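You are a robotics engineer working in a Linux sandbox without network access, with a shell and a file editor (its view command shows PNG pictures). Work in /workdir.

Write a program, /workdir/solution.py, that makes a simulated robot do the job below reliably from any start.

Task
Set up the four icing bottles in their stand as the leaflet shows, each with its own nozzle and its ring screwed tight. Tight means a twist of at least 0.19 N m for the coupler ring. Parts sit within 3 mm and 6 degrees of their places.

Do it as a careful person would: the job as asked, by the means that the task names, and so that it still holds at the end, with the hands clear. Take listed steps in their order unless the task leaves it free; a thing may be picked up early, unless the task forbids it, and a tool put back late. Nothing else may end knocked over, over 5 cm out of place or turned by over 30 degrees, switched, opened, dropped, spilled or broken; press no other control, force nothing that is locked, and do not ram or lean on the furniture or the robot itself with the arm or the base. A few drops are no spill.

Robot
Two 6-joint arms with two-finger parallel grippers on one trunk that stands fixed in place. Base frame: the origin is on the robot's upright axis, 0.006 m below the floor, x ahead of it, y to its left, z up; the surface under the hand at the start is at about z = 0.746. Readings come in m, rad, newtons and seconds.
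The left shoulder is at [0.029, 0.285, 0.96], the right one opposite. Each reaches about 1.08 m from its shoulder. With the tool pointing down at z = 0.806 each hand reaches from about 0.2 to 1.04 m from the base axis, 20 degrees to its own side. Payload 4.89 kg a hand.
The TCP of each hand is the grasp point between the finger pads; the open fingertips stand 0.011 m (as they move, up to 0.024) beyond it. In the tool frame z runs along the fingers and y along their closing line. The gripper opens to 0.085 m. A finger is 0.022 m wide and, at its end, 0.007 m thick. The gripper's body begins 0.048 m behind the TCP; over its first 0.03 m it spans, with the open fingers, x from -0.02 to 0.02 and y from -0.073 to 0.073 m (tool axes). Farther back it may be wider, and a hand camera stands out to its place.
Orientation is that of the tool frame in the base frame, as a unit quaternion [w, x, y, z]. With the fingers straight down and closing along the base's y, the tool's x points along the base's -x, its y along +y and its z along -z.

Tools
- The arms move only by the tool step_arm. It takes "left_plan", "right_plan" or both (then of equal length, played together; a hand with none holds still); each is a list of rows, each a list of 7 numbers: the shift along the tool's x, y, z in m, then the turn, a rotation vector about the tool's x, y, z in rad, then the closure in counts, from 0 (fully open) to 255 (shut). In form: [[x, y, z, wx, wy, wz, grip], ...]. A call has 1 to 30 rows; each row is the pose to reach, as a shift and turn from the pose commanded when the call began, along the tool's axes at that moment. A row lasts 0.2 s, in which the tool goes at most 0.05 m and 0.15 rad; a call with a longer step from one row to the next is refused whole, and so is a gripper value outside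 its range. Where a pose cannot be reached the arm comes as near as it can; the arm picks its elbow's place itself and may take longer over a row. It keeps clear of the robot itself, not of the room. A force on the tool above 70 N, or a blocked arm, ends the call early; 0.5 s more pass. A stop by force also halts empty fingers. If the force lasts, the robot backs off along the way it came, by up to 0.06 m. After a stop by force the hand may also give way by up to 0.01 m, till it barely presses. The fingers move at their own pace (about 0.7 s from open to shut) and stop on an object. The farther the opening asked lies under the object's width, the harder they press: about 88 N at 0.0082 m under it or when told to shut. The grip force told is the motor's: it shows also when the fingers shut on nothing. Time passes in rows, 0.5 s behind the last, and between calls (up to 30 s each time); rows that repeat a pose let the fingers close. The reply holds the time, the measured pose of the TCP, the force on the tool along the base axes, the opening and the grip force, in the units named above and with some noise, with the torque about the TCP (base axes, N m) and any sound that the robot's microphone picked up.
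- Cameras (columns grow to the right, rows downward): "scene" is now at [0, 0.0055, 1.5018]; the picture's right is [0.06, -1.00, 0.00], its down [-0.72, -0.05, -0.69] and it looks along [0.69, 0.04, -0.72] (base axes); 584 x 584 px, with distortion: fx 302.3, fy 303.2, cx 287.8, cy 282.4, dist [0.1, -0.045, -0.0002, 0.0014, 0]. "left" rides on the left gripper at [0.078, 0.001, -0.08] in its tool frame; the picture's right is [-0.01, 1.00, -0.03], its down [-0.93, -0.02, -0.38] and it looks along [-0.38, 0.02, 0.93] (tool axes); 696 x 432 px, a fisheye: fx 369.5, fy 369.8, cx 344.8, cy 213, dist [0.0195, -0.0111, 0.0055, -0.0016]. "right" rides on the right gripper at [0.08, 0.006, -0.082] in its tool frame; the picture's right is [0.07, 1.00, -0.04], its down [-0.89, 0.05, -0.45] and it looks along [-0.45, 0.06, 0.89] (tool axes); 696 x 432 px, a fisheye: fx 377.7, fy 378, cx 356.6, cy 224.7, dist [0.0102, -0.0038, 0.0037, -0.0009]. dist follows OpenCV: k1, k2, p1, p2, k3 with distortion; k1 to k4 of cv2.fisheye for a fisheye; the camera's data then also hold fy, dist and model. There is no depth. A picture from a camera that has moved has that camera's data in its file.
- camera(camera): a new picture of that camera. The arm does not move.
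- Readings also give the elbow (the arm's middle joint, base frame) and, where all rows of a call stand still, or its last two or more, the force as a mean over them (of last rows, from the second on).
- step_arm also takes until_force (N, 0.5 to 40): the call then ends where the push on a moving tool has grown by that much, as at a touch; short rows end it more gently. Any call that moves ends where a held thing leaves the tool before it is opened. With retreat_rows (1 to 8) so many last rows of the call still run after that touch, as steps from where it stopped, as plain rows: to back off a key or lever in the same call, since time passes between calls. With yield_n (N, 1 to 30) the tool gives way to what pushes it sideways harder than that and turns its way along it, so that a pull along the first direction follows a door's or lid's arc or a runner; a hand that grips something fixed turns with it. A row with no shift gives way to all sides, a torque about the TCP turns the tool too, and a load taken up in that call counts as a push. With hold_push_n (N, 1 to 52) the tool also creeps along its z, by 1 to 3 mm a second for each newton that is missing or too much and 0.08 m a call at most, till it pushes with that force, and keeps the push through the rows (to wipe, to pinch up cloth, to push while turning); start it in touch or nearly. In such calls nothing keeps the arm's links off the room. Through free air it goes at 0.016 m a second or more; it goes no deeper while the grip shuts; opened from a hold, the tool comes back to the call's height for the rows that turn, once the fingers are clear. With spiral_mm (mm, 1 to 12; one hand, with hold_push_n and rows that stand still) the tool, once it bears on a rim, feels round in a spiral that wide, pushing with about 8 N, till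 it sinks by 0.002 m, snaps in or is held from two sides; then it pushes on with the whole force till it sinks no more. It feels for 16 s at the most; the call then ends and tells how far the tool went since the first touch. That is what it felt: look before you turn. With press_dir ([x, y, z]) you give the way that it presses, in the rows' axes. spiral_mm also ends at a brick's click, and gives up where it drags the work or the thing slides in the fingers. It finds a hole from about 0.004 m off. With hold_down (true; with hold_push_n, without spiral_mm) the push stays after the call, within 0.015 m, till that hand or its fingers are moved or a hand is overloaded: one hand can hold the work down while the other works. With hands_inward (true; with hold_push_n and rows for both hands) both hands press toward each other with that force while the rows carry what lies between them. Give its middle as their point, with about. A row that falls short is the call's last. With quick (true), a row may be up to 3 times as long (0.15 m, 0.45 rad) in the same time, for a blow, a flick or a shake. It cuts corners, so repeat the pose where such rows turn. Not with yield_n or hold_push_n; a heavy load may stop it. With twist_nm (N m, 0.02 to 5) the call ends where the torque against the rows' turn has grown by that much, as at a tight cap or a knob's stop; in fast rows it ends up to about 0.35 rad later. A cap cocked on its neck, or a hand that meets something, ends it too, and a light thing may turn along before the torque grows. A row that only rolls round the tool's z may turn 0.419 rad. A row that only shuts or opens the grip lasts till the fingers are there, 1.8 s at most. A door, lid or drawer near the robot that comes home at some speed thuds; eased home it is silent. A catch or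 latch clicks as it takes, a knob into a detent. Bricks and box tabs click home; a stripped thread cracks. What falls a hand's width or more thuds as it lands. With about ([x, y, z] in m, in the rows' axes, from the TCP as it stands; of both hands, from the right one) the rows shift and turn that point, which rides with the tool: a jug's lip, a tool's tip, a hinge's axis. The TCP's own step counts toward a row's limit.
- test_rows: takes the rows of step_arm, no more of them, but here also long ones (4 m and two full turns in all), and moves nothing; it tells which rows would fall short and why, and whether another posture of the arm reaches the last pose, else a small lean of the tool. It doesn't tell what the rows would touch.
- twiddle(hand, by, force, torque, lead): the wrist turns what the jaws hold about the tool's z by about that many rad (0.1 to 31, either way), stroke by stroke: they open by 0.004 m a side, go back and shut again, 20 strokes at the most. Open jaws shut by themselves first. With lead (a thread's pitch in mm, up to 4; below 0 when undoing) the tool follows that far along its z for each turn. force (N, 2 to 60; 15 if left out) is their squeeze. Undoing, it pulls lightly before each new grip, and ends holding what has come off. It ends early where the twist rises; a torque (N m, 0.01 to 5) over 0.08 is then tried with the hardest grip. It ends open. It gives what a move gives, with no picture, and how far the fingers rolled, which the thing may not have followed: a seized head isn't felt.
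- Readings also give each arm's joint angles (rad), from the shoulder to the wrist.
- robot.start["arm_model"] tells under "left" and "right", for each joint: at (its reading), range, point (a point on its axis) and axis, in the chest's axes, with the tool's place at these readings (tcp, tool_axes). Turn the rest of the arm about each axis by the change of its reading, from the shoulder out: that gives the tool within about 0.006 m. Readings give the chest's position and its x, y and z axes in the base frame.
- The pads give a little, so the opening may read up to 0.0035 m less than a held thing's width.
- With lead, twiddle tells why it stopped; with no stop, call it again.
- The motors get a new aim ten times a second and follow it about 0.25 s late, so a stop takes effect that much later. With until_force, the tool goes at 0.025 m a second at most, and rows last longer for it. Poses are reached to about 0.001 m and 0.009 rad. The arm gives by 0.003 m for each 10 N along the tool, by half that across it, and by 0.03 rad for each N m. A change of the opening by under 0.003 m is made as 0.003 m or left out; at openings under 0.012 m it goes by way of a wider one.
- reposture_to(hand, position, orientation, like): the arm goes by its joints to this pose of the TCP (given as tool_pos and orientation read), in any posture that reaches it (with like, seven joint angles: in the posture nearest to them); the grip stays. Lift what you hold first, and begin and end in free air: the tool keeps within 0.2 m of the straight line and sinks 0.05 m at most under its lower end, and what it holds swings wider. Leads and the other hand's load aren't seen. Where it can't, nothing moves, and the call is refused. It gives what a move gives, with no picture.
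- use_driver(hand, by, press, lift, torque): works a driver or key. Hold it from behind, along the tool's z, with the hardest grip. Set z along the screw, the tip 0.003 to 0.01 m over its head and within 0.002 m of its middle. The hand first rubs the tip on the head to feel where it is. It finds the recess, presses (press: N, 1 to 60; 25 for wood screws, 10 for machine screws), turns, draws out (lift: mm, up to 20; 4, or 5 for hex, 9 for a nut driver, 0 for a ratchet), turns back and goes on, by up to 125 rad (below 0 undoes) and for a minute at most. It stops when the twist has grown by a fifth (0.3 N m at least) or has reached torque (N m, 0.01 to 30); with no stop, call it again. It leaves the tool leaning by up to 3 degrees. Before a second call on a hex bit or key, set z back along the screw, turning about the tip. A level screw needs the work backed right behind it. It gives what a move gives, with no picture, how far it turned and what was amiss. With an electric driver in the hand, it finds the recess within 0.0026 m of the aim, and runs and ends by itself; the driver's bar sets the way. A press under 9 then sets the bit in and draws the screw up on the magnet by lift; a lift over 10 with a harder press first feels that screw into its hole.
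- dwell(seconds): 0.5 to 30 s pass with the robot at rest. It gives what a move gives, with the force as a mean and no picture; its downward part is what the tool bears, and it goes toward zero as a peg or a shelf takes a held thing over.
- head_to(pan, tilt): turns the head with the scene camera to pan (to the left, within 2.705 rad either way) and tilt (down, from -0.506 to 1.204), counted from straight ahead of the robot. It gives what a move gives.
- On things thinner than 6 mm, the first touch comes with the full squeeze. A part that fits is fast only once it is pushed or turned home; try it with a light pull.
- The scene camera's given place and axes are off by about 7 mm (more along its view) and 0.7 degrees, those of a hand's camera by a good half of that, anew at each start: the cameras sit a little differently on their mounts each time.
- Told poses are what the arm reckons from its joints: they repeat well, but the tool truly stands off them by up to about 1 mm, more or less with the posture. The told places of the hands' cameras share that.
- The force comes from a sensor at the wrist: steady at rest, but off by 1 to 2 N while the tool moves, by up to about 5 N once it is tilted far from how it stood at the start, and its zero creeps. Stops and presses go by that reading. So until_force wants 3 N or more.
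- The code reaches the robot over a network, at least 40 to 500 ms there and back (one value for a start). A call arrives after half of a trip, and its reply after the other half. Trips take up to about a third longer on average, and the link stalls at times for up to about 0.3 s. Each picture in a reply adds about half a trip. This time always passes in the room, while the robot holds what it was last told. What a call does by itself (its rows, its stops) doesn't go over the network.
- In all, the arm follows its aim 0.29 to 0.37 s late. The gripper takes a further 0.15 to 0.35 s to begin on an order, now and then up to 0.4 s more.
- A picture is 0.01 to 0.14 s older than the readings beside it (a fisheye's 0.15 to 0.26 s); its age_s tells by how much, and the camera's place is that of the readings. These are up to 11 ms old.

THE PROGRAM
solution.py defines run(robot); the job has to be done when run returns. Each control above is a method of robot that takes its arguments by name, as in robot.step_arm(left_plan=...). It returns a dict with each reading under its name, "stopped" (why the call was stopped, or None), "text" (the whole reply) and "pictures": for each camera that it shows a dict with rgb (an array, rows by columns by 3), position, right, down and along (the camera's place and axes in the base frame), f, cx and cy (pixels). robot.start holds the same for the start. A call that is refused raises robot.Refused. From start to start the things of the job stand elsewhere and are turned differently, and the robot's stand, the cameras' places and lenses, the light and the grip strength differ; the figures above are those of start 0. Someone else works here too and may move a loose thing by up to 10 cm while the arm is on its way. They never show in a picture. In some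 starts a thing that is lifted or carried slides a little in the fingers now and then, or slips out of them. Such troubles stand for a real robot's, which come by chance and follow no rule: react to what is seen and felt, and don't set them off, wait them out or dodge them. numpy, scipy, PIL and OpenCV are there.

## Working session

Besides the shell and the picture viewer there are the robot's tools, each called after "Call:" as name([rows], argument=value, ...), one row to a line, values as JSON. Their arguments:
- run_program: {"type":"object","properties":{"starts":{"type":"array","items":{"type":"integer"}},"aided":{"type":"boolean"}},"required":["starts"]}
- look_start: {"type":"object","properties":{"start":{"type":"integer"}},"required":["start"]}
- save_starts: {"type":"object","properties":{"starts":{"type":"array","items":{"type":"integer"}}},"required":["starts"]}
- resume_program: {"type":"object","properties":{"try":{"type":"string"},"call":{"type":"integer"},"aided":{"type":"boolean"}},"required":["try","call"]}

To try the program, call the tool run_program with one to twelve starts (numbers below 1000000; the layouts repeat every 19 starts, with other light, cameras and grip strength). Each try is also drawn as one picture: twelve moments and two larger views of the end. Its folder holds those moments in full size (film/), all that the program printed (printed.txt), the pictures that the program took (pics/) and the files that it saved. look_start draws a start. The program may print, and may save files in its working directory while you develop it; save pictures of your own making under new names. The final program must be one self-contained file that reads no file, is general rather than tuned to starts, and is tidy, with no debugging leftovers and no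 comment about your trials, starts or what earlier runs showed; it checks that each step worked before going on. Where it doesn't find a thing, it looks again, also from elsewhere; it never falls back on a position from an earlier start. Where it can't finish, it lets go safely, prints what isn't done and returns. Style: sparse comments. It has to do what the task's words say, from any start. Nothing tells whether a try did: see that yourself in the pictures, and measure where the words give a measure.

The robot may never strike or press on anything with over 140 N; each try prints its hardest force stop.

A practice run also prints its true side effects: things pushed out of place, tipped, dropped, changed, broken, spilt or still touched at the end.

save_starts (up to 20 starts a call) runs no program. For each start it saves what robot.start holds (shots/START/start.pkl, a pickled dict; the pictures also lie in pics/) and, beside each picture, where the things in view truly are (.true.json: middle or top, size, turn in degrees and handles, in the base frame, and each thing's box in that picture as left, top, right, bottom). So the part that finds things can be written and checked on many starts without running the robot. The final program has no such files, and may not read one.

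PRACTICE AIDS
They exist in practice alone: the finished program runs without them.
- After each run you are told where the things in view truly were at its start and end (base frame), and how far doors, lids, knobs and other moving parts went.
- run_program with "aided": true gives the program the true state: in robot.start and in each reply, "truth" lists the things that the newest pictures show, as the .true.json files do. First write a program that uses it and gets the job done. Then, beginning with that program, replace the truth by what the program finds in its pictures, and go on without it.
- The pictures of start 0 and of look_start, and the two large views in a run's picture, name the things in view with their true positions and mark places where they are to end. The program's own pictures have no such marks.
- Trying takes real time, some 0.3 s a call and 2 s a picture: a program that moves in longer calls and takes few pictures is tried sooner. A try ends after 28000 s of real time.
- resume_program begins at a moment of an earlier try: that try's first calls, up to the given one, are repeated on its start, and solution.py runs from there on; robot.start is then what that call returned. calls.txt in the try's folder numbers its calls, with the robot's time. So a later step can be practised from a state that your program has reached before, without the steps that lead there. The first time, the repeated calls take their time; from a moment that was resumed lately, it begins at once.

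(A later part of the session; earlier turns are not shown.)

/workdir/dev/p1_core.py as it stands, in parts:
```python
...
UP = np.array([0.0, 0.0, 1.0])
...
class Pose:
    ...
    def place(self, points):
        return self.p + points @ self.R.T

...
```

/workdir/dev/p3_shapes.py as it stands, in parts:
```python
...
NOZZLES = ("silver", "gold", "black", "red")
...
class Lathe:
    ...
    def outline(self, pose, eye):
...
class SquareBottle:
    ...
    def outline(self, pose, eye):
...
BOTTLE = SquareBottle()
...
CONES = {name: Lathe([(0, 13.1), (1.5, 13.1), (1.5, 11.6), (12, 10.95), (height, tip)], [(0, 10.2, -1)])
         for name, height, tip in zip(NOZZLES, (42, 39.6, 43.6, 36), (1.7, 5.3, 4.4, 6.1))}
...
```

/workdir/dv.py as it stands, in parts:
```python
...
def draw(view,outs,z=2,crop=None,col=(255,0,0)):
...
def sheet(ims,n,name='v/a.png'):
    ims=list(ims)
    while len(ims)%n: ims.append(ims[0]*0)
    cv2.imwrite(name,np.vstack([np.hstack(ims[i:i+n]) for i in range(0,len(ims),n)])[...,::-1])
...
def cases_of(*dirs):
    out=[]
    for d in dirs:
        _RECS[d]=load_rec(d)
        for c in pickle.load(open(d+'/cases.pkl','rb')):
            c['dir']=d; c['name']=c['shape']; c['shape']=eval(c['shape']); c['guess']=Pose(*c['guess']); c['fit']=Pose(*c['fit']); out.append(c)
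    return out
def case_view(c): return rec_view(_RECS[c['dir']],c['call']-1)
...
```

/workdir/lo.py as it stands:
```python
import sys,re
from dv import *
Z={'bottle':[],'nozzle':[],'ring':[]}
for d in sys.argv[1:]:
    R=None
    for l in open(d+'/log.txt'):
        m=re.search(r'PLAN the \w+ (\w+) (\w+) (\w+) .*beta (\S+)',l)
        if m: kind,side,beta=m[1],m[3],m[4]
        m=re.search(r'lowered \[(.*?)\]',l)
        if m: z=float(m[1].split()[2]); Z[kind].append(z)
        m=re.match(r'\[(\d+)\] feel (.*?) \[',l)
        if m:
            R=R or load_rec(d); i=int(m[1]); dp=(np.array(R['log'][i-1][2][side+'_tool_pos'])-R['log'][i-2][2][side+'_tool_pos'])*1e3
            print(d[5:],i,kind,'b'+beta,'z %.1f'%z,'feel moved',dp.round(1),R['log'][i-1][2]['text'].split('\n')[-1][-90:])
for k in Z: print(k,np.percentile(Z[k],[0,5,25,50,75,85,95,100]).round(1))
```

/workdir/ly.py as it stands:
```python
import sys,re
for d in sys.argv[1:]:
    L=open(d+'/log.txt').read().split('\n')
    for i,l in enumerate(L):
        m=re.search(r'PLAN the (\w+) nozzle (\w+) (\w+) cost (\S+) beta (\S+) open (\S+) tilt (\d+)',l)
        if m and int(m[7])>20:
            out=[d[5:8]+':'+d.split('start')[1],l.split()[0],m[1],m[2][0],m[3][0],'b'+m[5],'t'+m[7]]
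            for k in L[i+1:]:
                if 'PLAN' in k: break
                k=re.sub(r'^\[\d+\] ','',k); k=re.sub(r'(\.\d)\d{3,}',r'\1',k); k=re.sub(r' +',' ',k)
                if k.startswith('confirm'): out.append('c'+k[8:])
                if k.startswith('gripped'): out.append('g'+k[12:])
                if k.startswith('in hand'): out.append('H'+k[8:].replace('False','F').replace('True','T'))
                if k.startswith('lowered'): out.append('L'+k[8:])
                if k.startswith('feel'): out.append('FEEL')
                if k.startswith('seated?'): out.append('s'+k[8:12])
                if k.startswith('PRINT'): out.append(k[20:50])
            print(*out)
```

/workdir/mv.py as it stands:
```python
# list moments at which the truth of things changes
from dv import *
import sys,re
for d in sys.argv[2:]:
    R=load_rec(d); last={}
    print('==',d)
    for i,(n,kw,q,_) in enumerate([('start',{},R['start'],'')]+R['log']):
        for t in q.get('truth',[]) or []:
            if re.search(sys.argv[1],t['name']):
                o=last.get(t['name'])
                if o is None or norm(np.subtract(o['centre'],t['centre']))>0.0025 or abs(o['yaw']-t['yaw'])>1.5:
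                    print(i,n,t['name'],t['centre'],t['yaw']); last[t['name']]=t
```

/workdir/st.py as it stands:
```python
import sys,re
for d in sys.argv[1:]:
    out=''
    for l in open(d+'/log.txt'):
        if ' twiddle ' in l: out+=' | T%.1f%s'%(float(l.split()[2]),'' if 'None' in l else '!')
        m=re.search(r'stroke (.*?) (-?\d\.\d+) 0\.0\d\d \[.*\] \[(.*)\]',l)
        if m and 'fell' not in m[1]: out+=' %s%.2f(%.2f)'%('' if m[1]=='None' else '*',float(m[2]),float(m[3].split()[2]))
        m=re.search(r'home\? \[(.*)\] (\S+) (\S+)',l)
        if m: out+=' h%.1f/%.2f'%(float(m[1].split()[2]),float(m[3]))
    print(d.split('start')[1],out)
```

Call:
run_program(starts=[51,56,96,98,99,100,106,109,114,116], aided=true)

```text
start 51: the program ran to its end; ended at 1212 s after 379 calls; force stops 0; side effects: none; picture: runs/019_start51/film.png
truly, at the start (base frame, m): bottle stand middle [0.558, 0.072, 0.76], turned 2.0 degrees; blue icing bottle middle [0.685, 0.267, 0.804], turned -66.0 degrees; green icing bottle middle [0.616, 0.405, 0.804], turned -57.0 degrees; pink icing bottle middle [0.769, 0.358, 0.804], turned -113.0 degrees; yellow icing bottle middle [0.615, 0.269, 0.804], turned -56.0 degrees; round icing nozzle middle [0.782, -0.376, 0.752], turned 173.0 degrees; star icing nozzle middle [0.733, -0.236, 0.774], turned -116.0 degrees; petal icing nozzle middle [0.843, -0.335, 0.766], turned -74.0 degrees; drop icing nozzle middle [0.823, -0.181, 0.754], turned 103.0 degrees; coupler ring middle [0.619, -0.224, 0.762], turned 88.0 degrees; coupler ring middle [0.522, -0.334, 0.748], turned -43.0 degrees; coupler ring middle [0.567, -0.228, 0.762], turned 91.0 degrees; coupler ring middle [0.621, -0.392, 0.752], turned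 172.0 degrees; nozzle pan middle [0.713, -0.295, 0.752], turned -82.0 degrees; bottle pan middle [0.671, 0.352, 0.747], turned -89.0 degrees
truly, at the end (base frame, m): bottle stand middle [0.558, 0.073, 0.76], turned 2.0 degrees; blue icing bottle middle [0.453, 0.083, 0.812], turned -92.0 degrees; green icing bottle middle [0.523, 0.085, 0.812], turned -2.0 degrees; pink icing bottle middle [0.593, 0.087, 0.812], turned -92.0 degrees; yellow icing bottle middle [0.663, 0.089, 0.812], turned -92.0 degrees; round icing nozzle middle [0.453, 0.083, 0.883], turned 1.0 degrees; star icing nozzle middle [0.523, 0.084, 0.882], turned -89.0 degrees; petal icing nozzle middle [0.593, 0.087, 0.884], turned -41.0 degrees; drop icing nozzle middle [0.663, 0.09, 0.88], turned 99.0 degrees; coupler ring middle [0.523, 0.085, 0.859], turned 116.0 degrees; coupler ring middle [0.593, 0.087, 0.859], turned -9.0 degrees; coupler ring middle [0.453, 0.083, 0.859], turned 125.0 degrees; coupler ring middle [0.663, 0.089, 0.859], turned -154.0 degrees; bottle pan middle [0.671, 0.352, 0.747], turned -89.0 degrees; candle box middle [0.537, -0.901, 0.761], turned -70.0 degrees
All four bottles are set up.

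start 56: the program ran to its end; ended at 1192 s after 332 calls; force stops 0; side effects: none; picture: runs/019_start56/film.png
truly, at the start (base frame, m): bottle stand middle [0.695, 0.076, 0.75], turned 170.0 degrees; blue icing bottle middle [0.809, 0.413, 0.794], turned -148.0 degrees; green icing bottle middle [0.501, 0.311, 0.79], turned 96.0 degrees; pink icing bottle middle [0.871, 0.447, 0.794], turned -18.0 degrees; yellow icing bottle middle [0.745, 0.396, 0.794], turned 122.0 degrees; round icing nozzle middle [0.806, -0.328, 0.742], turned 51.0 degrees; star icing nozzle middle [0.824, -0.287, 0.764], turned -107.0 degrees; petal icing nozzle middle [0.746, -0.214, 0.766], turned 16.0 degrees; drop icing nozzle middle [0.921, -0.281, 0.752], turned 71.0 degrees; coupler ring middle [0.571, -0.318, 0.738], turned 161.0 degrees; coupler ring middle [0.682, -0.142, 0.752], turned -21.0 degrees; coupler ring middle [0.62, -0.165, 0.752], turned 147.0 degrees; coupler ring middle [0.675, -0.361, 0.75], turned -82.0 degrees; bottle pan middle [0.783, 0.366, 0.737], turned -86.0 degrees; nozzle pan middle [0.777, -0.247, 0.742], turned -85.0 degrees
truly, at the end (base frame, m): bottle stand middle [0.696, 0.077, 0.75], turned 170.0 degrees; blue icing bottle middle [0.797, 0.045, 0.802], turned 166.0 degrees; green icing bottle middle [0.728, 0.058, 0.802], turned 77.0 degrees; pink icing bottle middle [0.66, 0.07, 0.802], turned -104.0 degrees; yellow icing bottle middle [0.591, 0.082, 0.802], turned 76.0 degrees; round icing nozzle middle [0.798, 0.046, 0.873], turned -105.0 degrees; star icing nozzle middle [0.729, 0.057, 0.872], turned -94.0 degrees; petal icing nozzle middle [0.66, 0.07, 0.874], turned 36.0 degrees; drop icing nozzle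 middle [0.59, 0.083, 0.87], turned 103.0 degrees; coupler ring middle [0.591, 0.082, 0.849], turned -167.0 degrees; coupler ring middle [0.797, 0.045, 0.849], turned -13.0 degrees; coupler ring middle [0.728, 0.058, 0.849], turned 158.0 degrees; coupler ring middle [0.66, 0.07, 0.849], turned -74.0 degrees; sprinkles jar middle [0.634, -0.718, 0.765], turned -99.0 degrees; candle box middle [0.545, -0.906, 0.77], turned 111.0 degrees
All four bottles are set up.

start 96: the program ran to its end; ended at 1086 s after 332 calls; force stops 0; side effects: none; picture: runs/019_start96/film.png
truly, at the start (base frame, m): bottle stand middle [0.673, 0.167, 0.763], turned 139.0 degrees; blue icing bottle middle [0.662, 0.457, 0.807], turned 32.0 degrees; green icing bottle middle [0.477, 0.331, 0.803], turned 119.0 degrees; pink icing bottle middle [0.672, 0.374, 0.807], turned -160.0 degrees; yellow icing bottle middle [0.732, 0.484, 0.807], turned 134.0 degrees; round icing nozzle middle [0.969, -0.18, 0.768], turned 38.0 degrees; star icing nozzle middle [0.962, -0.024, 0.767], turned -12.0 degrees; petal icing nozzle middle [0.88, -0.174, 0.779], turned -170.0 degrees; drop icing nozzle middle [0.881, 0.018, 0.761], turned -111.0 degrees; coupler ring middle [0.794, -0.251, 0.762], turned -91.0 degrees; coupler ring middle [0.762, -0.133, 0.765], turned 92.0 degrees; coupler ring middle [0.715, -0.068, 0.765], turned 30.0 degrees; coupler ring middle [0.625, -0.165, 0.751], turned -3.0 degrees; bottle pan middle [0.703, 0.468, 0.75], turned -81.0 degrees; nozzle pan middle [0.836, -0.139, 0.754], turned -81.0 degrees
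truly, at the end (base frame, m): bottle stand middle [0.672, 0.166, 0.763], turned 139.0 degrees; blue icing bottle middle [0.742, 0.087, 0.815], turned -45.0 degrees; green icing bottle middle [0.69, 0.134, 0.815], turned 136.0 degrees; pink icing bottle middle [0.637, 0.18, 0.815], turned 135.0 degrees; yellow icing bottle middle [0.585, 0.226, 0.815], turned 135.0 degrees; round icing nozzle middle [0.742, 0.087, 0.886], turned 52.0 degrees; star icing nozzle middle [0.69, 0.134, 0.885], turned -2.0 degrees; petal icing nozzle middle [0.637, 0.18, 0.887], turned -137.0 degrees; drop icing nozzle middle [0.584, 0.227, 0.883], turned -89.0 degrees; coupler ring middle [0.637, 0.18, 0.861], turned -56.0 degrees; coupler ring middle [0.69, 0.134, 0.861], turned 117.0 degrees; coupler ring middle [0.742, 0.087, 0.861], turned 40.0 degrees; coupler ring middle [0.585, 0.226, 0.861], turned 22.0 degrees; bottle pan middle [0.703, 0.468, 0.75], turned -81.0 degrees
All four bottles are set up.

start 98: the program ran to its end; ended at 1304 s after 411 calls; force stops 0; side effects: none; picture: runs/019_start98/film.png
truly, at the start (base frame, m): bottle stand middle [0.5, 0.084, 0.768], turned 87.0 degrees; blue icing bottle middle [0.771, 0.482, 0.812], turned -177.0 degrees; green icing bottle middle [0.654, 0.508, 0.812], turned 67.0 degrees; pink icing bottle middle [0.667, 0.393, 0.812], turned 5.0 degrees; yellow icing bottle middle [0.833, 0.423, 0.812], turned 10.0 degrees; round icing nozzle middle [0.699, -0.127, 0.769], turned 46.0 degrees; star icing nozzle middle [0.802, -0.3, 0.761], turned 84.0 degrees; petal icing nozzle middle [0.779, -0.348, 0.761], turned -52.0 degrees; drop icing nozzle middle [0.806, -0.128, 0.758], turned -42.0 degrees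; coupler ring middle [0.646, -0.281, 0.77], turned -27.0 degrees; coupler ring middle [0.556, -0.315, 0.76], turned 150.0 degrees; coupler ring middle [0.58, -0.206, 0.77], turned -102.0 degrees; coupler ring middle [0.485, -0.235, 0.756], turned 22.0 degrees; nozzle pan middle [0.687, -0.256, 0.76], turned -100.0 degrees
truly, at the end (base frame, m): bottle stand middle [0.5, 0.084, 0.768], turned 87.0 degrees; blue icing bottle middle [0.482, -0.02, 0.82], turned 84.0 degrees; green icing bottle middle [0.486, 0.05, 0.82], turned -96.0 degrees; pink icing bottle middle [0.489, 0.12, 0.82], turned -6.0 degrees; yellow icing bottle middle [0.493, 0.19, 0.82], turned -6.0 degrees; round icing nozzle middle [0.482, -0.02, 0.891], turned 22.0 degrees; star icing nozzle middle [0.486, 0.05, 0.89], turned 8.0 degrees; petal icing nozzle middle [0.489, 0.12, 0.892], turned 126.0 degrees; drop icing nozzle middle [0.493, 0.189, 0.888], turned 127.0 degrees; coupler ring middle [0.486, 0.05, 0.867], turned 2.0 degrees; coupler ring middle [0.493, 0.19, 0.867], turned -167.0 degrees; coupler ring middle [0.482, -0.02, 0.867], turned -100.0 degrees; coupler ring middle [0.489, 0.12, 0.867], turned 56.0 degrees; sprinkles jar middle [0.574, -0.668, 0.783], turned -89.0 degrees; candle box middle [0.428, -0.815, 0.769], turned -139.0 degrees; sugar pearl jar middle [0.53, -0.84, 0.783], turned -82.0 degrees
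Trying again: the ring is not yet tight.
All four bottles are set up.

start 99: the program ran to its end; ended at 1452 s after 405 calls; force stops 0; side effects: none; picture: runs/019_start99/film.png
truly, at the start (base frame, m): bottle stand middle [0.662, 0.19, 0.761], turned 6.0 degrees; blue icing bottle middle [0.624, 0.428, 0.805], turned 100.0 degrees; green icing bottle middle [0.525, 0.39, 0.801], turned 7.0 degrees; pink icing bottle middle [0.845, 0.495, 0.805], turned 141.0 degrees; yellow icing bottle middle [0.776, 0.584, 0.805], turned 102.0 degrees; round icing nozzle middle [0.948, -0.173, 0.758], turned 29.0 degrees; star icing nozzle middle [0.737, -0.052, 0.775], turned -4.0 degrees; petal icing nozzle middle [0.856, -0.245, 0.777], turned 176.0 degrees; drop icing nozzle middle [0.878, -0.137, 0.773], turned 120.0 degrees; coupler ring middle [0.627, -0.101, 0.756], turned 9.0 degrees; coupler ring middle [0.785, -0.144, 0.763], turned -51.0 degrees; coupler ring middle [0.703, -0.13, 0.763], turned -137.0 degrees; coupler ring middle [0.661, -0.226, 0.749], turned -35.0 degrees; bottle pan middle [0.723, 0.511, 0.748], turned -73.0 degrees; nozzle pan middle [0.832, -0.128, 0.753], turned -62.0 degrees
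truly, at the end (base frame, m): bottle stand middle [0.662, 0.19, 0.761], turned 6.0 degrees; blue icing bottle middle [0.556, 0.191, 0.813], turned 93.0 degrees; green icing bottle middle [0.625, 0.199, 0.813], turned 4.0 degrees; pink icing bottle middle [0.695, 0.207, 0.813], turned 93.0 degrees; yellow icing bottle middle [0.765, 0.214, 0.813], turned -177.0 degrees; round icing nozzle middle [0.556, 0.191, 0.884], turned 113.0 degrees; star icing nozzle middle [0.625, 0.198, 0.883], turned 15.0 degrees; petal icing nozzle middle [0.695, 0.206, 0.885], turned -155.0 degrees; drop icing nozzle middle [0.764, 0.214, 0.881], turned 122.0 degrees; coupler ring middle [0.625, 0.199, 0.859], turned -8.0 degrees; coupler ring middle [0.765, 0.214, 0.859], turned -27.0 degrees; coupler ring middle [0.695, 0.207, 0.859], turned -118.0 degrees; coupler ring middle [0.556, 0.191, 0.859], turned -3.0 degrees; bottle pan middle [0.723, 0.511, 0.748], turned -73.0 degrees
Trying again: the yellow bottle slipped out of the fingers.
All four bottles are set up.

start 100: the program ran to its end; ended at 1212 s after 332 calls; force stops 0; side effects: none; picture: runs/019_start100/film.png
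truly, at the start (base frame, m): bottle stand middle [0.519, 0.07, 0.762], turned -67.0 degrees; blue icing bottle middle [0.567, 0.463, 0.806], turned 152.0 degrees; green icing bottle middle [0.699, 0.379, 0.806], turned -3.0 degrees; pink icing bottle middle [0.641, 0.414, 0.806], turned 48.0 degrees; yellow icing bottle middle [0.538, 0.402, 0.806], turned 154.0 degrees; round icing nozzle middle [0.661, -0.139, 0.777], turned 144.0 degrees; star icing nozzle middle [0.747, -0.145, 0.766], turned 23.0 degrees; petal icing nozzle middle [0.692, -0.19, 0.778], turned 6.0 degrees; drop icing nozzle middle [0.6, -0.165, 0.774], turned 48.0 degrees; coupler ring middle [0.578, -0.36, 0.759], turned 107.0 degrees; coupler ring middle [0.42, -0.223, 0.75], turned 10.0 degrees; coupler ring middle [0.547, -0.292, 0.764], turned 75.0 degrees; coupler ring middle [0.456, -0.322, 0.75], turned -43.0 degrees; nozzle pan middle [0.648, -0.239, 0.754], turned -73.0 degrees; bottle pan middle [0.628, 0.387, 0.749], turned -96.0 degrees; leaflet middle [0.936, 0.066, 0.875], turned -90.0 degrees
truly, at the end (base frame, m): bottle stand middle [0.519, 0.069, 0.762], turned -67.0 degrees; blue icing bottle middle [0.491, 0.171, 0.814], turned 109.0 degrees; green icing bottle middle [0.518, 0.107, 0.814], turned -71.0 degrees; pink icing bottle middle [0.545, 0.042, 0.814], turned 19.0 degrees; yellow icing bottle middle [0.572, -0.023, 0.814], turned 109.0 degrees; round icing nozzle middle [0.491, 0.171, 0.885], turned 164.0 degrees; star icing nozzle middle [0.518, 0.107, 0.884], turned 22.0 degrees; petal icing nozzle middle [0.545, 0.041, 0.886], turned 17.0 degrees; drop icing nozzle middle [0.571, -0.023, 0.882], turned 52.0 degrees; coupler ring middle [0.572, -0.023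, 0.86], turned 132.0 degrees; coupler ring middle [0.545, 0.042, 0.86], turned 36.0 degrees; coupler ring middle [0.491, 0.171, 0.86], turned 111.0 degrees; coupler ring middle [0.518, 0.107, 0.86], turned -4.0 degrees; bottle pan middle [0.628, 0.387, 0.749], turned -96.0 degrees; sprinkles jar middle [0.532, -0.767, 0.777], turned -114.0 degrees; candle box middle [0.418, -0.867, 0.754], turned -100.0 degrees
All four bottles are set up.

start 106: the program ran to its end; ended at 1228 s after 364 calls; force stops 0; side effects: none; picture: runs/019_start106/film.png
truly, at the start (base frame, m): bottle stand middle [0.594, -0.031, 0.755], turned 143.0 degrees; blue icing bottle middle [0.736, 0.192, 0.799], turned 105.0 degrees; green icing bottle middle [0.669, 0.256, 0.799], turned -141.0 degrees; pink icing bottle middle [0.534, 0.214, 0.799], turned 55.0 degrees; yellow icing bottle middle [0.611, 0.289, 0.799], turned -138.0 degrees; round icing nozzle middle [0.793, -0.232, 0.756], turned -71.0 degrees; star icing nozzle middle [0.67, -0.266, 0.769], turned -163.0 degrees; petal icing nozzle middle [0.784, -0.46, 0.753], turned -12.0 degrees; drop icing nozzle middle [0.833, -0.421, 0.749], turned -91.0 degrees; coupler ring middle [0.497, -0.272, 0.743], turned -143.0 degrees; coupler ring middle [0.601, -0.433, 0.753], turned -145.0 degrees; coupler ring middle [0.591, -0.261, 0.757], turned 34.0 degrees; coupler ring middle [0.509, -0.405, 0.743], turned -7.0 degrees; bottle pan middle [0.651, 0.22, 0.742], turned -95.0 degrees; nozzle pan middle [0.704, -0.37, 0.747], turned -96.0 degrees
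truly, at the end (base frame, m): bottle stand middle [0.594, -0.033, 0.755], turned 139.0 degrees; blue icing bottle middle [0.665, -0.112, 0.807], turned 47.0 degrees; green icing bottle middle [0.612, -0.066, 0.807], turned -134.0 degrees; pink icing bottle middle [0.559, -0.021, 0.807], turned 46.0 degrees; yellow icing bottle middle [0.506, 0.026, 0.807], turned -132.0 degrees; round icing nozzle middle [0.665, -0.112, 0.878], turned -78.0 degrees; star icing nozzle middle [0.612, -0.066, 0.877], turned 178.0 degrees; petal icing nozzle middle [0.559, -0.02, 0.879], turned -89.0 degrees; drop icing nozzle middle [0.506, 0.026, 0.875], turned -56.0 degrees; coupler ring middle [0.559, -0.021, 0.853], turned -121.0 degrees; coupler ring middle [0.506, 0.026, 0.853], turned -87.0 degrees; coupler ring middle [0.665, -0.112, 0.853], turned 41.0 degrees; coupler ring middle [0.612, -0.066, 0.853], turned 30.0 degrees; bottle pan middle [0.651, 0.22, 0.742], turned -95.0 degrees; sprinkles jar middle [0.596, -0.783, 0.77], turned -68.0 degrees; nozzle pan middle [0.704, -0.37, 0.747], turned -96.0 degrees
All four bottles are set up.

start 109: the program ran to its end; ended at 1147 s after 336 calls; force stops 0; side effects: none; picture: runs/019_start109/film.png
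truly, at the start (base frame, m): bottle stand middle [0.681, -0.008, 0.755], turned -5.0 degrees; blue icing bottle middle [0.744, 0.247, 0.799], turned 105.0 degrees; green icing bottle middle [0.595, 0.332, 0.799], turned 170.0 degrees; pink icing bottle middle [0.624, 0.425, 0.799], turned 171.0 degrees; yellow icing bottle middle [0.814, 0.245, 0.799], turned 20.0 degrees; round icing nozzle middle [0.721, -0.323, 0.77], turned 83.0 degrees; star icing nozzle middle [0.827, -0.398, 0.748], turned 179.0 degrees; petal icing nozzle middle [0.756, -0.208, 0.771], turned 54.0 degrees; drop icing nozzle middle [0.872, -0.276, 0.757], turned 153.0 degrees; coupler ring middle [0.631, -0.299, 0.757], turned -170.0 degrees; coupler ring middle [0.682, -0.404, 0.747], turned 99.0 degrees; coupler ring middle [0.539, -0.331, 0.743], turned -169.0 degrees; coupler ring middle [0.587, -0.199, 0.743], turned -57.0 degrees; bottle pan middle [0.713, 0.327, 0.742], turned -117.0 degrees; nozzle pan middle [0.74, -0.317, 0.747], turned -84.0 degrees
truly, at the end (base frame, m): bottle stand middle [0.681, -0.008, 0.755], turned -5.0 degrees; blue icing bottle middle [0.578, 0.013, 0.807], turned 82.0 degrees; green icing bottle middle [0.648, 0.008, 0.807], turned 82.0 degrees; pink icing bottle middle [0.718, 0.002, 0.807], turned -97.0 degrees; yellow icing bottle middle [0.787, -0.004, 0.807], turned -8.0 degrees; round icing nozzle middle [0.578, 0.013, 0.878], turned 86.0 degrees; star icing nozzle middle [0.648, 0.008, 0.877], turned -11.0 degrees; petal icing nozzle middle [0.718, 0.002, 0.879], turned 65.0 degrees; drop icing nozzle middle [0.787, -0.004, 0.875], turned 105.0 degrees; coupler ring middle [0.578, 0.013, 0.854], turned -145.0 degrees; coupler ring middle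 [0.787, -0.004, 0.854], turned 107.0 degrees; coupler ring middle [0.648, 0.008, 0.854], turned -142.0 degrees; coupler ring middle [0.718, 0.002, 0.854], turned -44.0 degrees; bottle pan middle [0.713, 0.327, 0.742], turned -117.0 degrees; sprinkles jar middle [0.665, -0.772, 0.77], turned -70.0 degrees
All four bottles are set up.

start 114: the program ran to its end; ended at 1240 s after 357 calls; force stops 0; side effects: none; picture: runs/019_start114/film.png
truly, at the start (base frame, m): bottle stand middle [0.489, -0.035, 0.766], turned -175.0 degrees; blue icing bottle middle [0.58, 0.332, 0.81], turned -76.0 degrees; green icing bottle middle [0.538, 0.391, 0.81], turned -150.0 degrees; pink icing bottle middle [0.729, 0.389, 0.81], turned 75.0 degrees; yellow icing bottle middle [0.749, 0.272, 0.81], turned 98.0 degrees; round icing nozzle middle [0.538, -0.168, 0.767], turned -40.0 degrees; star icing nozzle middle [0.664, -0.171, 0.78], turned 157.0 degrees; petal icing nozzle middle [0.684, -0.246, 0.782], turned 176.0 degrees; drop icing nozzle middle [0.757, -0.36, 0.768], turned -145.0 degrees; coupler ring middle [0.513, -0.213, 0.768], turned -108.0 degrees; coupler ring middle [0.498, -0.349, 0.754], turned -82.0 degrees; coupler ring middle [0.603, -0.371, 0.758], turned -98.0 degrees; coupler ring middle [0.59, -0.301, 0.768], turned 13.0 degrees; bottle pan middle [0.663, 0.345, 0.753], turned -82.0 degrees; nozzle pan middle [0.678, -0.276, 0.757], turned -79.0 degrees; leaflet middle [0.968, -0.022, 0.879], turned -88.0 degrees
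truly, at the end (base frame, m): bottle stand middle [0.489, -0.035, 0.766], turned -175.0 degrees; blue icing bottle middle [0.595, -0.039, 0.818], turned -88.0 degrees; green icing bottle middle [0.525, -0.045, 0.818], turned -178.0 degrees; pink icing bottle middle [0.455, -0.051, 0.818], turned 3.0 degrees; yellow icing bottle middle [0.386, -0.057, 0.818], turned 92.0 degrees; round icing nozzle middle [0.595, -0.039, 0.889], turned -33.0 degrees; star icing nozzle middle [0.525, -0.045, 0.888], turned 153.0 degrees; petal icing nozzle middle [0.455, -0.051, 0.89], turned 162.0 degrees; drop icing nozzle middle [0.386, -0.057, 0.886], turned -112.0 degrees; coupler ring middle [0.595, -0.039, 0.864], turned -97.0 degrees; coupler ring middle [0.455, -0.051, 0.864], turned -48.0 degrees; coupler ring middle [0.386, -0.057, 0.864], turned -61.0 degrees; coupler ring middle [0.525, -0.045, 0.864], turned 40.0 degrees; sprinkles jar middle [0.562, -0.749, 0.78], turned -99.0 degrees; bottle pan middle [0.663, 0.345, 0.753], turned -82.0 degrees; candle box middle [0.532, -0.884, 0.758], turned -88.0 degrees
All four bottles are set up.

start 116: the program ran to its end; ended at 1248 s after 384 calls; force stops 0; side effects: none; picture: runs/019_start116/film.png
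truly, at the start (base frame, m): bottle stand middle [0.575, -0.025, 0.755], turned -70.0 degrees; blue icing bottle middle [0.727, 0.238, 0.799], turned 169.0 degrees; green icing bottle middle [0.561, 0.213, 0.795], turned -118.0 degrees; pink icing bottle middle [0.883, 0.348, 0.799], turned -56.0 degrees; yellow icing bottle middle [0.846, 0.213, 0.799], turned 127.0 degrees; round icing nozzle middle [0.797, -0.427, 0.747], turned 141.0 degrees; star icing nozzle middle [0.639, -0.445, 0.753], turned 0.0 degrees; petal icing nozzle middle [0.722, -0.442, 0.748], turned 35.0 degrees; drop icing nozzle middle [0.796, -0.355, 0.757], turned 98.0 degrees; coupler ring middle [0.559, -0.455, 0.754], turned -168.0 degrees; coupler ring middle [0.54, -0.326, 0.757], turned 3.0 degrees; coupler ring middle [0.542, -0.261, 0.757], turned 82.0 degrees; coupler ring middle [0.474, -0.335, 0.743], turned -164.0 degrees; nozzle pan middle [0.687, -0.354, 0.747], turned -92.0 degrees; bottle pan middle [0.789, 0.267, 0.742], turned -84.0 degrees
truly, at the end (base frame, m): bottle stand middle [0.575, -0.025, 0.755], turned -70.0 degrees; blue icing bottle middle [0.551, 0.078, 0.807], turned 107.0 degrees; green icing bottle middle [0.575, 0.012, 0.807], turned -163.0 degrees; pink icing bottle middle [0.6, -0.053, 0.807], turned -73.0 degrees; yellow icing bottle middle [0.624, -0.119, 0.807], turned 107.0 degrees; round icing nozzle middle [0.551, 0.078, 0.878], turned -132.0 degrees; star icing nozzle middle [0.575, 0.012, 0.877], turned 136.0 degrees; petal icing nozzle middle [0.599, -0.053, 0.879], turned -134.0 degrees; drop icing nozzle middle [0.624, -0.12, 0.875], turned 115.0 degrees; coupler ring middle [0.551, 0.078, 0.853], turned -139.0 degrees; coupler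 ring middle [0.575, 0.012, 0.853], turned 30.0 degrees; coupler ring middle [0.6, -0.053, 0.853], turned 98.0 degrees; coupler ring middle [0.624, -0.119, 0.853], turned -141.0 degrees; sprinkles jar middle [0.534, -0.852, 0.77], turned -49.0 degrees; nozzle pan middle [0.687, -0.354, 0.747], turned -92.0 degrees
Trying again: the red nozzle is no longer where it was.
All four bottles are set up.
```

```bash
cd /workdir && cp solution.py v/good019.py
python3 st.py runs/019*; python3 lo.py runs/019* | cut -c1-100; python3 mv.py 'stand' runs/019_start106; grep -h "TEXT\|felt" runs/019*/log.txt | cut -c1-150; grep -c "find stand" runs/019*/log.txt | tr '\n' ' '; grep -c inspect runs/019*/log.txt | sed 's/.*://' | tr '\n' ' '
```

```text
100  | T16.8 0.90(0.05) 0.89(0.18) *0.18(-0.04) h-0.1/0.85 | T16.4 0.89(0.04) 0.90(0.03) *0.56(-0.02) h0.2/0.88 | T16.8 0.90(0.02) 0.89(0.19) *0.13(-0.01) h1.6/0.84 | T16.8 0.89(0.04) 0.89(0.16) *0.16(-0.02) h0.7/0.62
106  | T16.8 0.90(0.06) 0.89(0.17) *0.33(0.01) h0.2/0.81 | T16.8 0.90(0.06) 0.89(0.21) *0.14(0.03) h1.1/0.79 | T15.7 | T16.8 0.90(0.08) 0.90(0.16) *0.31(0.04) h2.1/0.84 | T16.8 0.89(0.07) 0.89(0.13) *0.35(0.02) h0.8/0.74
109  | T16.8 0.90(0.03) 0.89(0.12) *0.34(0.01) h-1.0/0.79 | T16.8 0.89(0.04) 0.89(0.14) *0.35(0.01) h0.8/0.89 | T16.8 0.90(0.00) 0.90(0.09) *0.38(-0.01) h1.3/0.87 | T16.8 0.90(0.03) 0.90(0.04) *0.57(0.05) h0.1/0.56
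114  | T16.8 0.90(0.01) 0.90(0.15) *0.30(0.00) h-0.3/0.82 | T16.8 0.90(0.05) 0.90(0.16) *0.31(0.00) h0.7/0.83 | T16.8 0.90(0.03) 0.90(0.13) *0.34(0.00) h1.3/0.73 | T16.8 0.90(0.05) 0.89(0.15) *0.33(-0.01) h1.7/0.78
116  | T16.8 0.90(0.03) 0.90(0.08) *0.33(0.14) h1.2/0.83 | T16.8 0.90(0.01) 0.89(0.11) *0.30(0.17) h1.4/0.82 | T16.8 0.90(0.03) 0.89(0.10) *0.28(0.12) h1.9/0.78 | T16.8 0.90(0.01) 0.90(0.08) *0.36(0.15) h0.2/0.87
51  | T16.8 0.89(0.00) 0.90(0.11) *0.33(0.09) h-0.7/0.85 | T16.8 0.89(0.02) 0.90(0.05) *0.40(0.18) h1.1/0.75 | T16.8 0.90(0.00) 0.90(0.08) *0.35(0.24) h1.5/0.87 | T16.8 0.90(0.01) 0.89(0.08) *0.30(0.25) h0.3/0.35
56  | T16.8 0.90(0.01) 0.90(0.14) *0.29(0.13) h0.3/0.85 | T16.8 0.90(0.04) 0.89(0.16) *0.29(0.02) h1.3/0.77 | T16.8 0.90(0.03) 0.90(0.03) *0.59(0.13) h1.5/0.79 | T15.2 | T16.8 0.90(0.02) 0.89(0.11) *0.38(0.11) h0.7/0.70
96  | T16.8 0.89(0.02) 0.89(0.15) *0.32(0.13) h-0.8/0.66 | T16.8 0.90(0.02) 0.90(0.12) *0.25(-0.01) h0.4/0.74 | T16.4 0.90(0.03) 0.90(0.02) *0.67(-0.01) h1.1/0.77 | T14.8 | T16.8 0.90(0.02) 0.90(0.11) *0.34(0.13) h1.3/0.87
98  | T16.8 0.90(0.04) 0.90(0.09) *0.45(-0.01) h1.4/0.88 | T16.8 0.90(0.04) 0.89(0.15) *0.43(0.00) h-0.4/0.58 | T16.8 0.90(0.04) 0.89(0.13) *0.33(0.02) h1.6/0.82 | T8.7 0.90(0.04) 0.90(0.04) 0.90(0.03) 0.90(0.04) 0.90(0.05) 0.90(0.06) 0.90(0.06) 0.90(0.04) h1.6/0.84 | T1.3 0.90(0.04) 0.89(0.27) *0.13(0.01) h0.5/0.77
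99  | T16.8 0.90(0.03) 0.89(0.13) *0.33(0.23) h0.7/0.86 | T16.8 0.90(0.03) 0.89(0.15) *0.25(0.00) h-1.0/0.67 | T16.8 0.90(0.03) 0.89(0.17) *0.29(0.22) h1.5/0.82 | T16.8 0.90(0.07) 0.89(0.17) *0.29(0.28) h-2.0/0.63
019_start100 77 bottle b-15 z 26.6 feel moved [ -1.1   0.5 -25.6] head pan, tilt: [0.108, 0.887]
019_start106 85 bottle b-0 z 25.8 feel moved [  1.2   0.3 -25.6] head pan, tilt: [-0.049, 0.866]
019_start109 196 ring b-0 z 4.8 feel moved [-0.5  0.7 -4.3] head pan, tilt: [0.038, 0.663]
019_start109 272 ring b-0 z 4.3 feel moved [-1.3  0.6 -3.4] head pan, tilt: [0.038, 0.663]
019_start116 283 ring b-0 z 3.0 feel moved [-0.4  1.  -2.2] head pan, tilt: [-0.049, 0.73]
019_start56 71 bottle b-15 z 25.5 feel moved [  0.2   0.8 -25.7] head pan, tilt: [-0.009, 0.791]
019_start98 201 ring b-0 z 3.6 feel moved [ 1.   0.5 -4.1] head pan, tilt: [0.098, 0.771]
019_start99 161 bottle b-60 z 26.4 feel moved [ -0.4   3.4 -25.5] ank and bears again, or is held fr
019_start99 303 ring b15 z 3.9 feel moved [-0.6 -2.1 -2.6] head pan, tilt: [0.152, 0.819]
bottle [-0.7 -0.1  0.3  0.9  1.3  3.5 25.8 26.6]
nozzle [-2.3 -1.3 -0.3  0.2  0.9  1.1  1.5  2. ]
ring [-1.9 -0.4  0.4  1.   2.3  2.6  3.9  4.8]
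== runs/019_start106
0 start bottle stand [0.594, -0.031, 0.755] 143.0
231 step_arm bottle stand [0.596, -0.029, 0.755] 142.0
360 step_arm bottle stand [0.594, -0.033, 0.755] 139.0
[78] felt [-3.3 -1.   1.3]
[86] felt [ 0.6856 -0.4031  0.6206]
[197] felt [-0.0715 -0.9426  0.2778]
[273] felt [-1.4  0.2  2.4]
[284] felt [-1.3  1.5  1.5]
[72] felt [0.3101 0.8511 0.1911]
[202] felt [ 1.3  1.  -0.6]
[113] TEXT stopped in row 19 (left hand): the held thing left the tool; the commanded pose is now the measured one
[162] felt [0.7 8.1 1.2]
[304] felt [-0.4 -1.8  1.2]
runs/019_start100/log.txt:0 runs/019_start106/log.txt:1 runs/019_start109/log.txt:0 runs/019_start114/log.txt:1 runs/019_start116/log.txt:1 runs/019_start51/log.txt:1 runs/019_start56/log.txt:0 runs/019_start96/log.txt:0 runs/019_start98/log.txt:1 runs/019_start99/log.txt:1 0 3 0 2 3 3 0 0 3 3 
```

```bash
cd /workdir && grep -h -B1 "find stand" runs/019*/log.txt | grep -v "^--" | sed -E 's/(\.[0-9]{2})[0-9]+/\1/g; s/array//g' | cut -c1-120; grep -h -B2 " inspect" runs/019*/log.txt | grep -v "^--" | grep -v "neck\|stand" | sed -E 's/(\.[0-9]{2})[0-9]+/\1/g; s/ +/ /g' | tr '\n' ';' | sed 's/inspect\([^;]*\);/inspect\1\n/g'; grep -n "twiddle 8" runs/019_start98/log.txt; sed -n '/PLAN the yellow/,/PLAN the silver/p' runs/019_start99/log.txt | cut -c1-130
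```

```text
[318] neck [2.4 1.9 0.5] [0.27 0.29] [2.0]
[327] find stand (([2., 3., 0.]), ([0.71 , 0.55, 0.56])) (([2., 3., 0.]), ([0.71 , 0.54, 0.56]))
[198] neck [ 0.18 -0.98  0.04 ] [0.83 0.47] [0.5]
[207] find stand (([-0.,  0.,  0.]), ([0.60 , 0.69, 0.68 ])) (([-0.,  0.,  0.]), ([0.60 , 0.69, 0.68]))
[262] neck [-0.24  0.50  0.29] [0.82 0.48] [0.8]
[270] find stand (([-0., -0., -0.]), ([0.66, 0.60, 0.66])) (([-0., -0., -0.]), ([0.66, 0.60, 0.66]))
[197] neck [-2.1 -1.2  0.3] [0.47] []
[206] find stand (([ 0., -1.,  0.]), ([0.66, 0.61, 0.58 ])) (([ 0., -1.,  0.]), ([0.66, 0.62, 0.58]))
[309] neck [ 0.27 -0.59 -0.22] [0.79 0.50] [7.9]
[318] find stand (([-0.,  0., -0.]), ([0.63, 0.55, 0.63])) (([-0.,  0., -0.]), ([0.63, 0.55, 0.63]))
[279] neck [-0.54  0.43 -0.22] [0.77 0.39] [5.4]
[288] find stand (([ 0., -0.,  0.]), ([0.62, 0.59, 0.57])) (([ 0., -0.,  0.]), ([0.62, 0.59, 0.57]))
[134] seated? 0.92;[134] sits [ 0.8 -2.6 0. ] 1.54;[142] inspect [-0.15 -0.42 0.75] 0.43 0.70
[173] seated? 0.67;[173] sits [ 2.2 2.3 -0.1] 0.90;[181] inspect [-1.3 -1.7 -0.2] 0.79 0.86
[333] inspect [ 0.76 -0.77 0.15] 1.08 0.83
[136] seated? 0.60;[136] sits [ 1.6 -3.7 0. ] 1.74;[144] inspect [-0.38 -0.86 0.39] 2.23 0.73
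[213] inspect [ 0.40 -0.76 -0.41] 2.29 0.74
[138] seated? 0.91;[138] sits [0.09 0.46 0.05] 5.15;[146] inspect [-1.3 -0.3 -0.1] 0.92 0.80
[162] seated? 0.77;[162] sits [-2.4 -1.6 0.2] 2.17;[170] inspect [-0.1 0.1 2. ] 1.67 0.82
[276] inspect [ 0.19 -0.03 0.25] 1.98 0.75
[173] in hand -0.14 [0.00 0.00 0.00] 0.81;[176] lowered [0.73 0.44 0.51] [ 0.5 -0.1 0. ];[186] inspect [-0. 8.9 0.7] 99.94 0.80
[212] inspect [-0.85 0.93 0.39] 0.63 0.83
[371] home? [0.08 0.07 0.27 ] 1.28 0.35;[378] inspect [-0.9 0. 1.8] 0.91 0.85
[148] seated? 0.90;[148] sits [ 2.4 -1.2 -0.1] 3.36;[155] inspect [ 1.6 -1. -1.9] 1.66 0.82
[324] inspect [ 0.93 -0.55 0.85] 2.35 0.85
[334] seated? 0.84;[334] sits [1.6 2.2 0. ] 2.06;[341] inspect [1.5 2.3 1.2] 0.89 0.90
[130] gripped 0.04 38.5 [-0.5 0. 0.6];[136] lowered [-0.1 -0.4 1.4] [0.4 0. 0.9];[146] inspect [-0.74 0.19 0.14] 89.80 0.73
[165] seated? 0.75;[165] sits [-0.5 4.2 0. ] 1.71;[172] inspect [ 0.4 1.4 -0.1] 0.33 0.80
[295] inspect [-0.20 0.86 0.54] 0.38 0.81
184:[346] twiddle 8.709 None [0.4924 0.1904 0.8861] [-0.7  0.6  0.8]
[105] PLAN the yellow bottle True left cost 1.8 beta 15 open 0.055 tilt 0
[107] confirm [-0.1511 -0.477   0.0077] 0.463 0.842
[109] descended [0.0862 0.0188 0.2449] None [0.2 0.2 0.4]
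[111] gripped 0.042 44.9 [0.5 0.1 1. ]
[113] TEXT stopped in row 19 (left hand): the held thing left the tool; the commanded pose is now the measured one
[114] PRINT Trying again: the yellow bottle slipped out of the fingers.
[124] survey 4 views 
   the yellow bottle [0.8717 0.3709 0.7622] 90
[124] PLAN the yellow bottle False left cost 1.7 beta -90 open 0.055 tilt 90
[126] confirm [ 0.1137 -0.2297 -0.0144] 0.289 0.684
[128] descended [0.5609 0.4286 0.4246] None [0.1 0.  0.4]
[130] gripped 0.041 38.5 [-0.5  0.   0.6]
[136] lowered [-0.1 -0.4  1.4] [0.4 0.  0.9]
[146] inspect [-0.7421  0.1925  0.1494] 89.808 0.730
[146] PLAN the yellow bottle True right cost 6.0 beta -60 open 0.055 tilt 90
[150] confirm [ 0.0824  0.1218 -0.0123] 0.193 0.913
[152] descended [-0.5299  0.4727  0.0547] None [ 1.8 -1.1  0.2]
[154] gripped 0.042 40.8 [ 1.3 -2.   0.8]
[158] in hand 0.298 [-0.2 -4.6  0.4] 0.469
[158] stand [-1.6  0.  -0.1] [0.8451]
[160] lowered [-0.2 -0.2 26.4] [ 2.2 -3.3  0.9]
[161] feel stopped in row 3 (right hand): it sank and bears again, or is held from two sides; the commanded pose is now the measur
stopped in row 3 (right hand): it sank and bears again, or is held from two sides; the commanded pose is now the measured one
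[162] in hand -0.611 [ 0.3 -2.2 -0.4] 0.543
[162] felt [0.7 8.1 1.2]
[165] stand [ 0.0364  0.2855 -0.0553] [0.9175]
[165] seated? 0.754
[165] sits [-0.5  4.2  0. ] 1.718
[172] inspect [ 0.4  1.4 -0.1] 0.339 0.803
[172] stand [ 1.0852  0.361  -0.3933] [0.935  0.9825 0.7969]
[172] sits [-0.3322  0.4436  0.2803] 0.000
[172] PLAN the silver nozzle True right cost 6.4 beta -82 open 0.036 tilt 85
```

```bash
cd /workdir && sed -n '/^\[309\]/,/^\[346\]/p' runs/019_start98/log.txt | cut -c1-130; python3 - <<'E'
from dv import *
import dv
ims=[]
for d,i in (('98',309),('99',279),('114',198),('116',262),('51',197),('51',371)):
    C=cases_of('runs/019_start'+d); c=[c for c in C if c['call']==i][0]; v=case_view(c); k=c['k']%4
    outs=[sh.outline(Pose(*c['parts'][j]),v.eye) for j,sh in ((k,BOTTLE),(k+4,CONES[NOZZLES[k]])) if j<c['k']]
    ims.append(draw(v,outs,2,(Pose(*c['parts'][k]).place(.125*UP),95)))
sheet(ims,3)
E
```

```text
[309] in hand -0.291 [-0.0001 -0.0009 -0.    ] 0.612
[309] neck [ 0.2756 -0.5955 -0.2211] [0.7975 0.5094] [7.9]
[318] find stand (array([-0.,  0., -0.]), array([0.6391, 0.5556, 0.6348])) (array([-0.,  0., -0.]), array([0.6391, 0.5556, 0.6348]
[324] inspect [ 0.9334 -0.5503  0.8583] 2.356 0.852
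[324] neck [ 1.0677 -0.698  -0.9581] [0.9113] []
[324] sits [-0.3  0.2  1.6] 0.000
[328] in hand -0.276 [-0.0002 -0.0009 -0.0001] 0.701
[328] neck [ 0.57   -0.6766 -0.2991] [0.7692 0.4909] [7.9]
[331] lowered [0.1398 0.5273 0.7691] [0.3 1.1 0.3]
[334] neck [-1.  -2.9 -0.5] [0.5652 0.7714] [4.0]
[334] seated? 0.847
[334] sits [1.6 2.2 0. ] 2.065
[341] inspect [1.5 2.3 1.2] 0.896 0.900
[341] neck [ 0.6 -0.4  4.6] [0.7757 0.7624] [2.6]
[341] sits [-0.086  -0.1005  0.    ] 0.000
[343] neck [ 0.796  -0.2611  0.4662] [1.     0.6341] [2.2]
[346] twiddle 8.709 None [0.4924 0.1904 0.8861] [-0.7  0.6  0.8]
```

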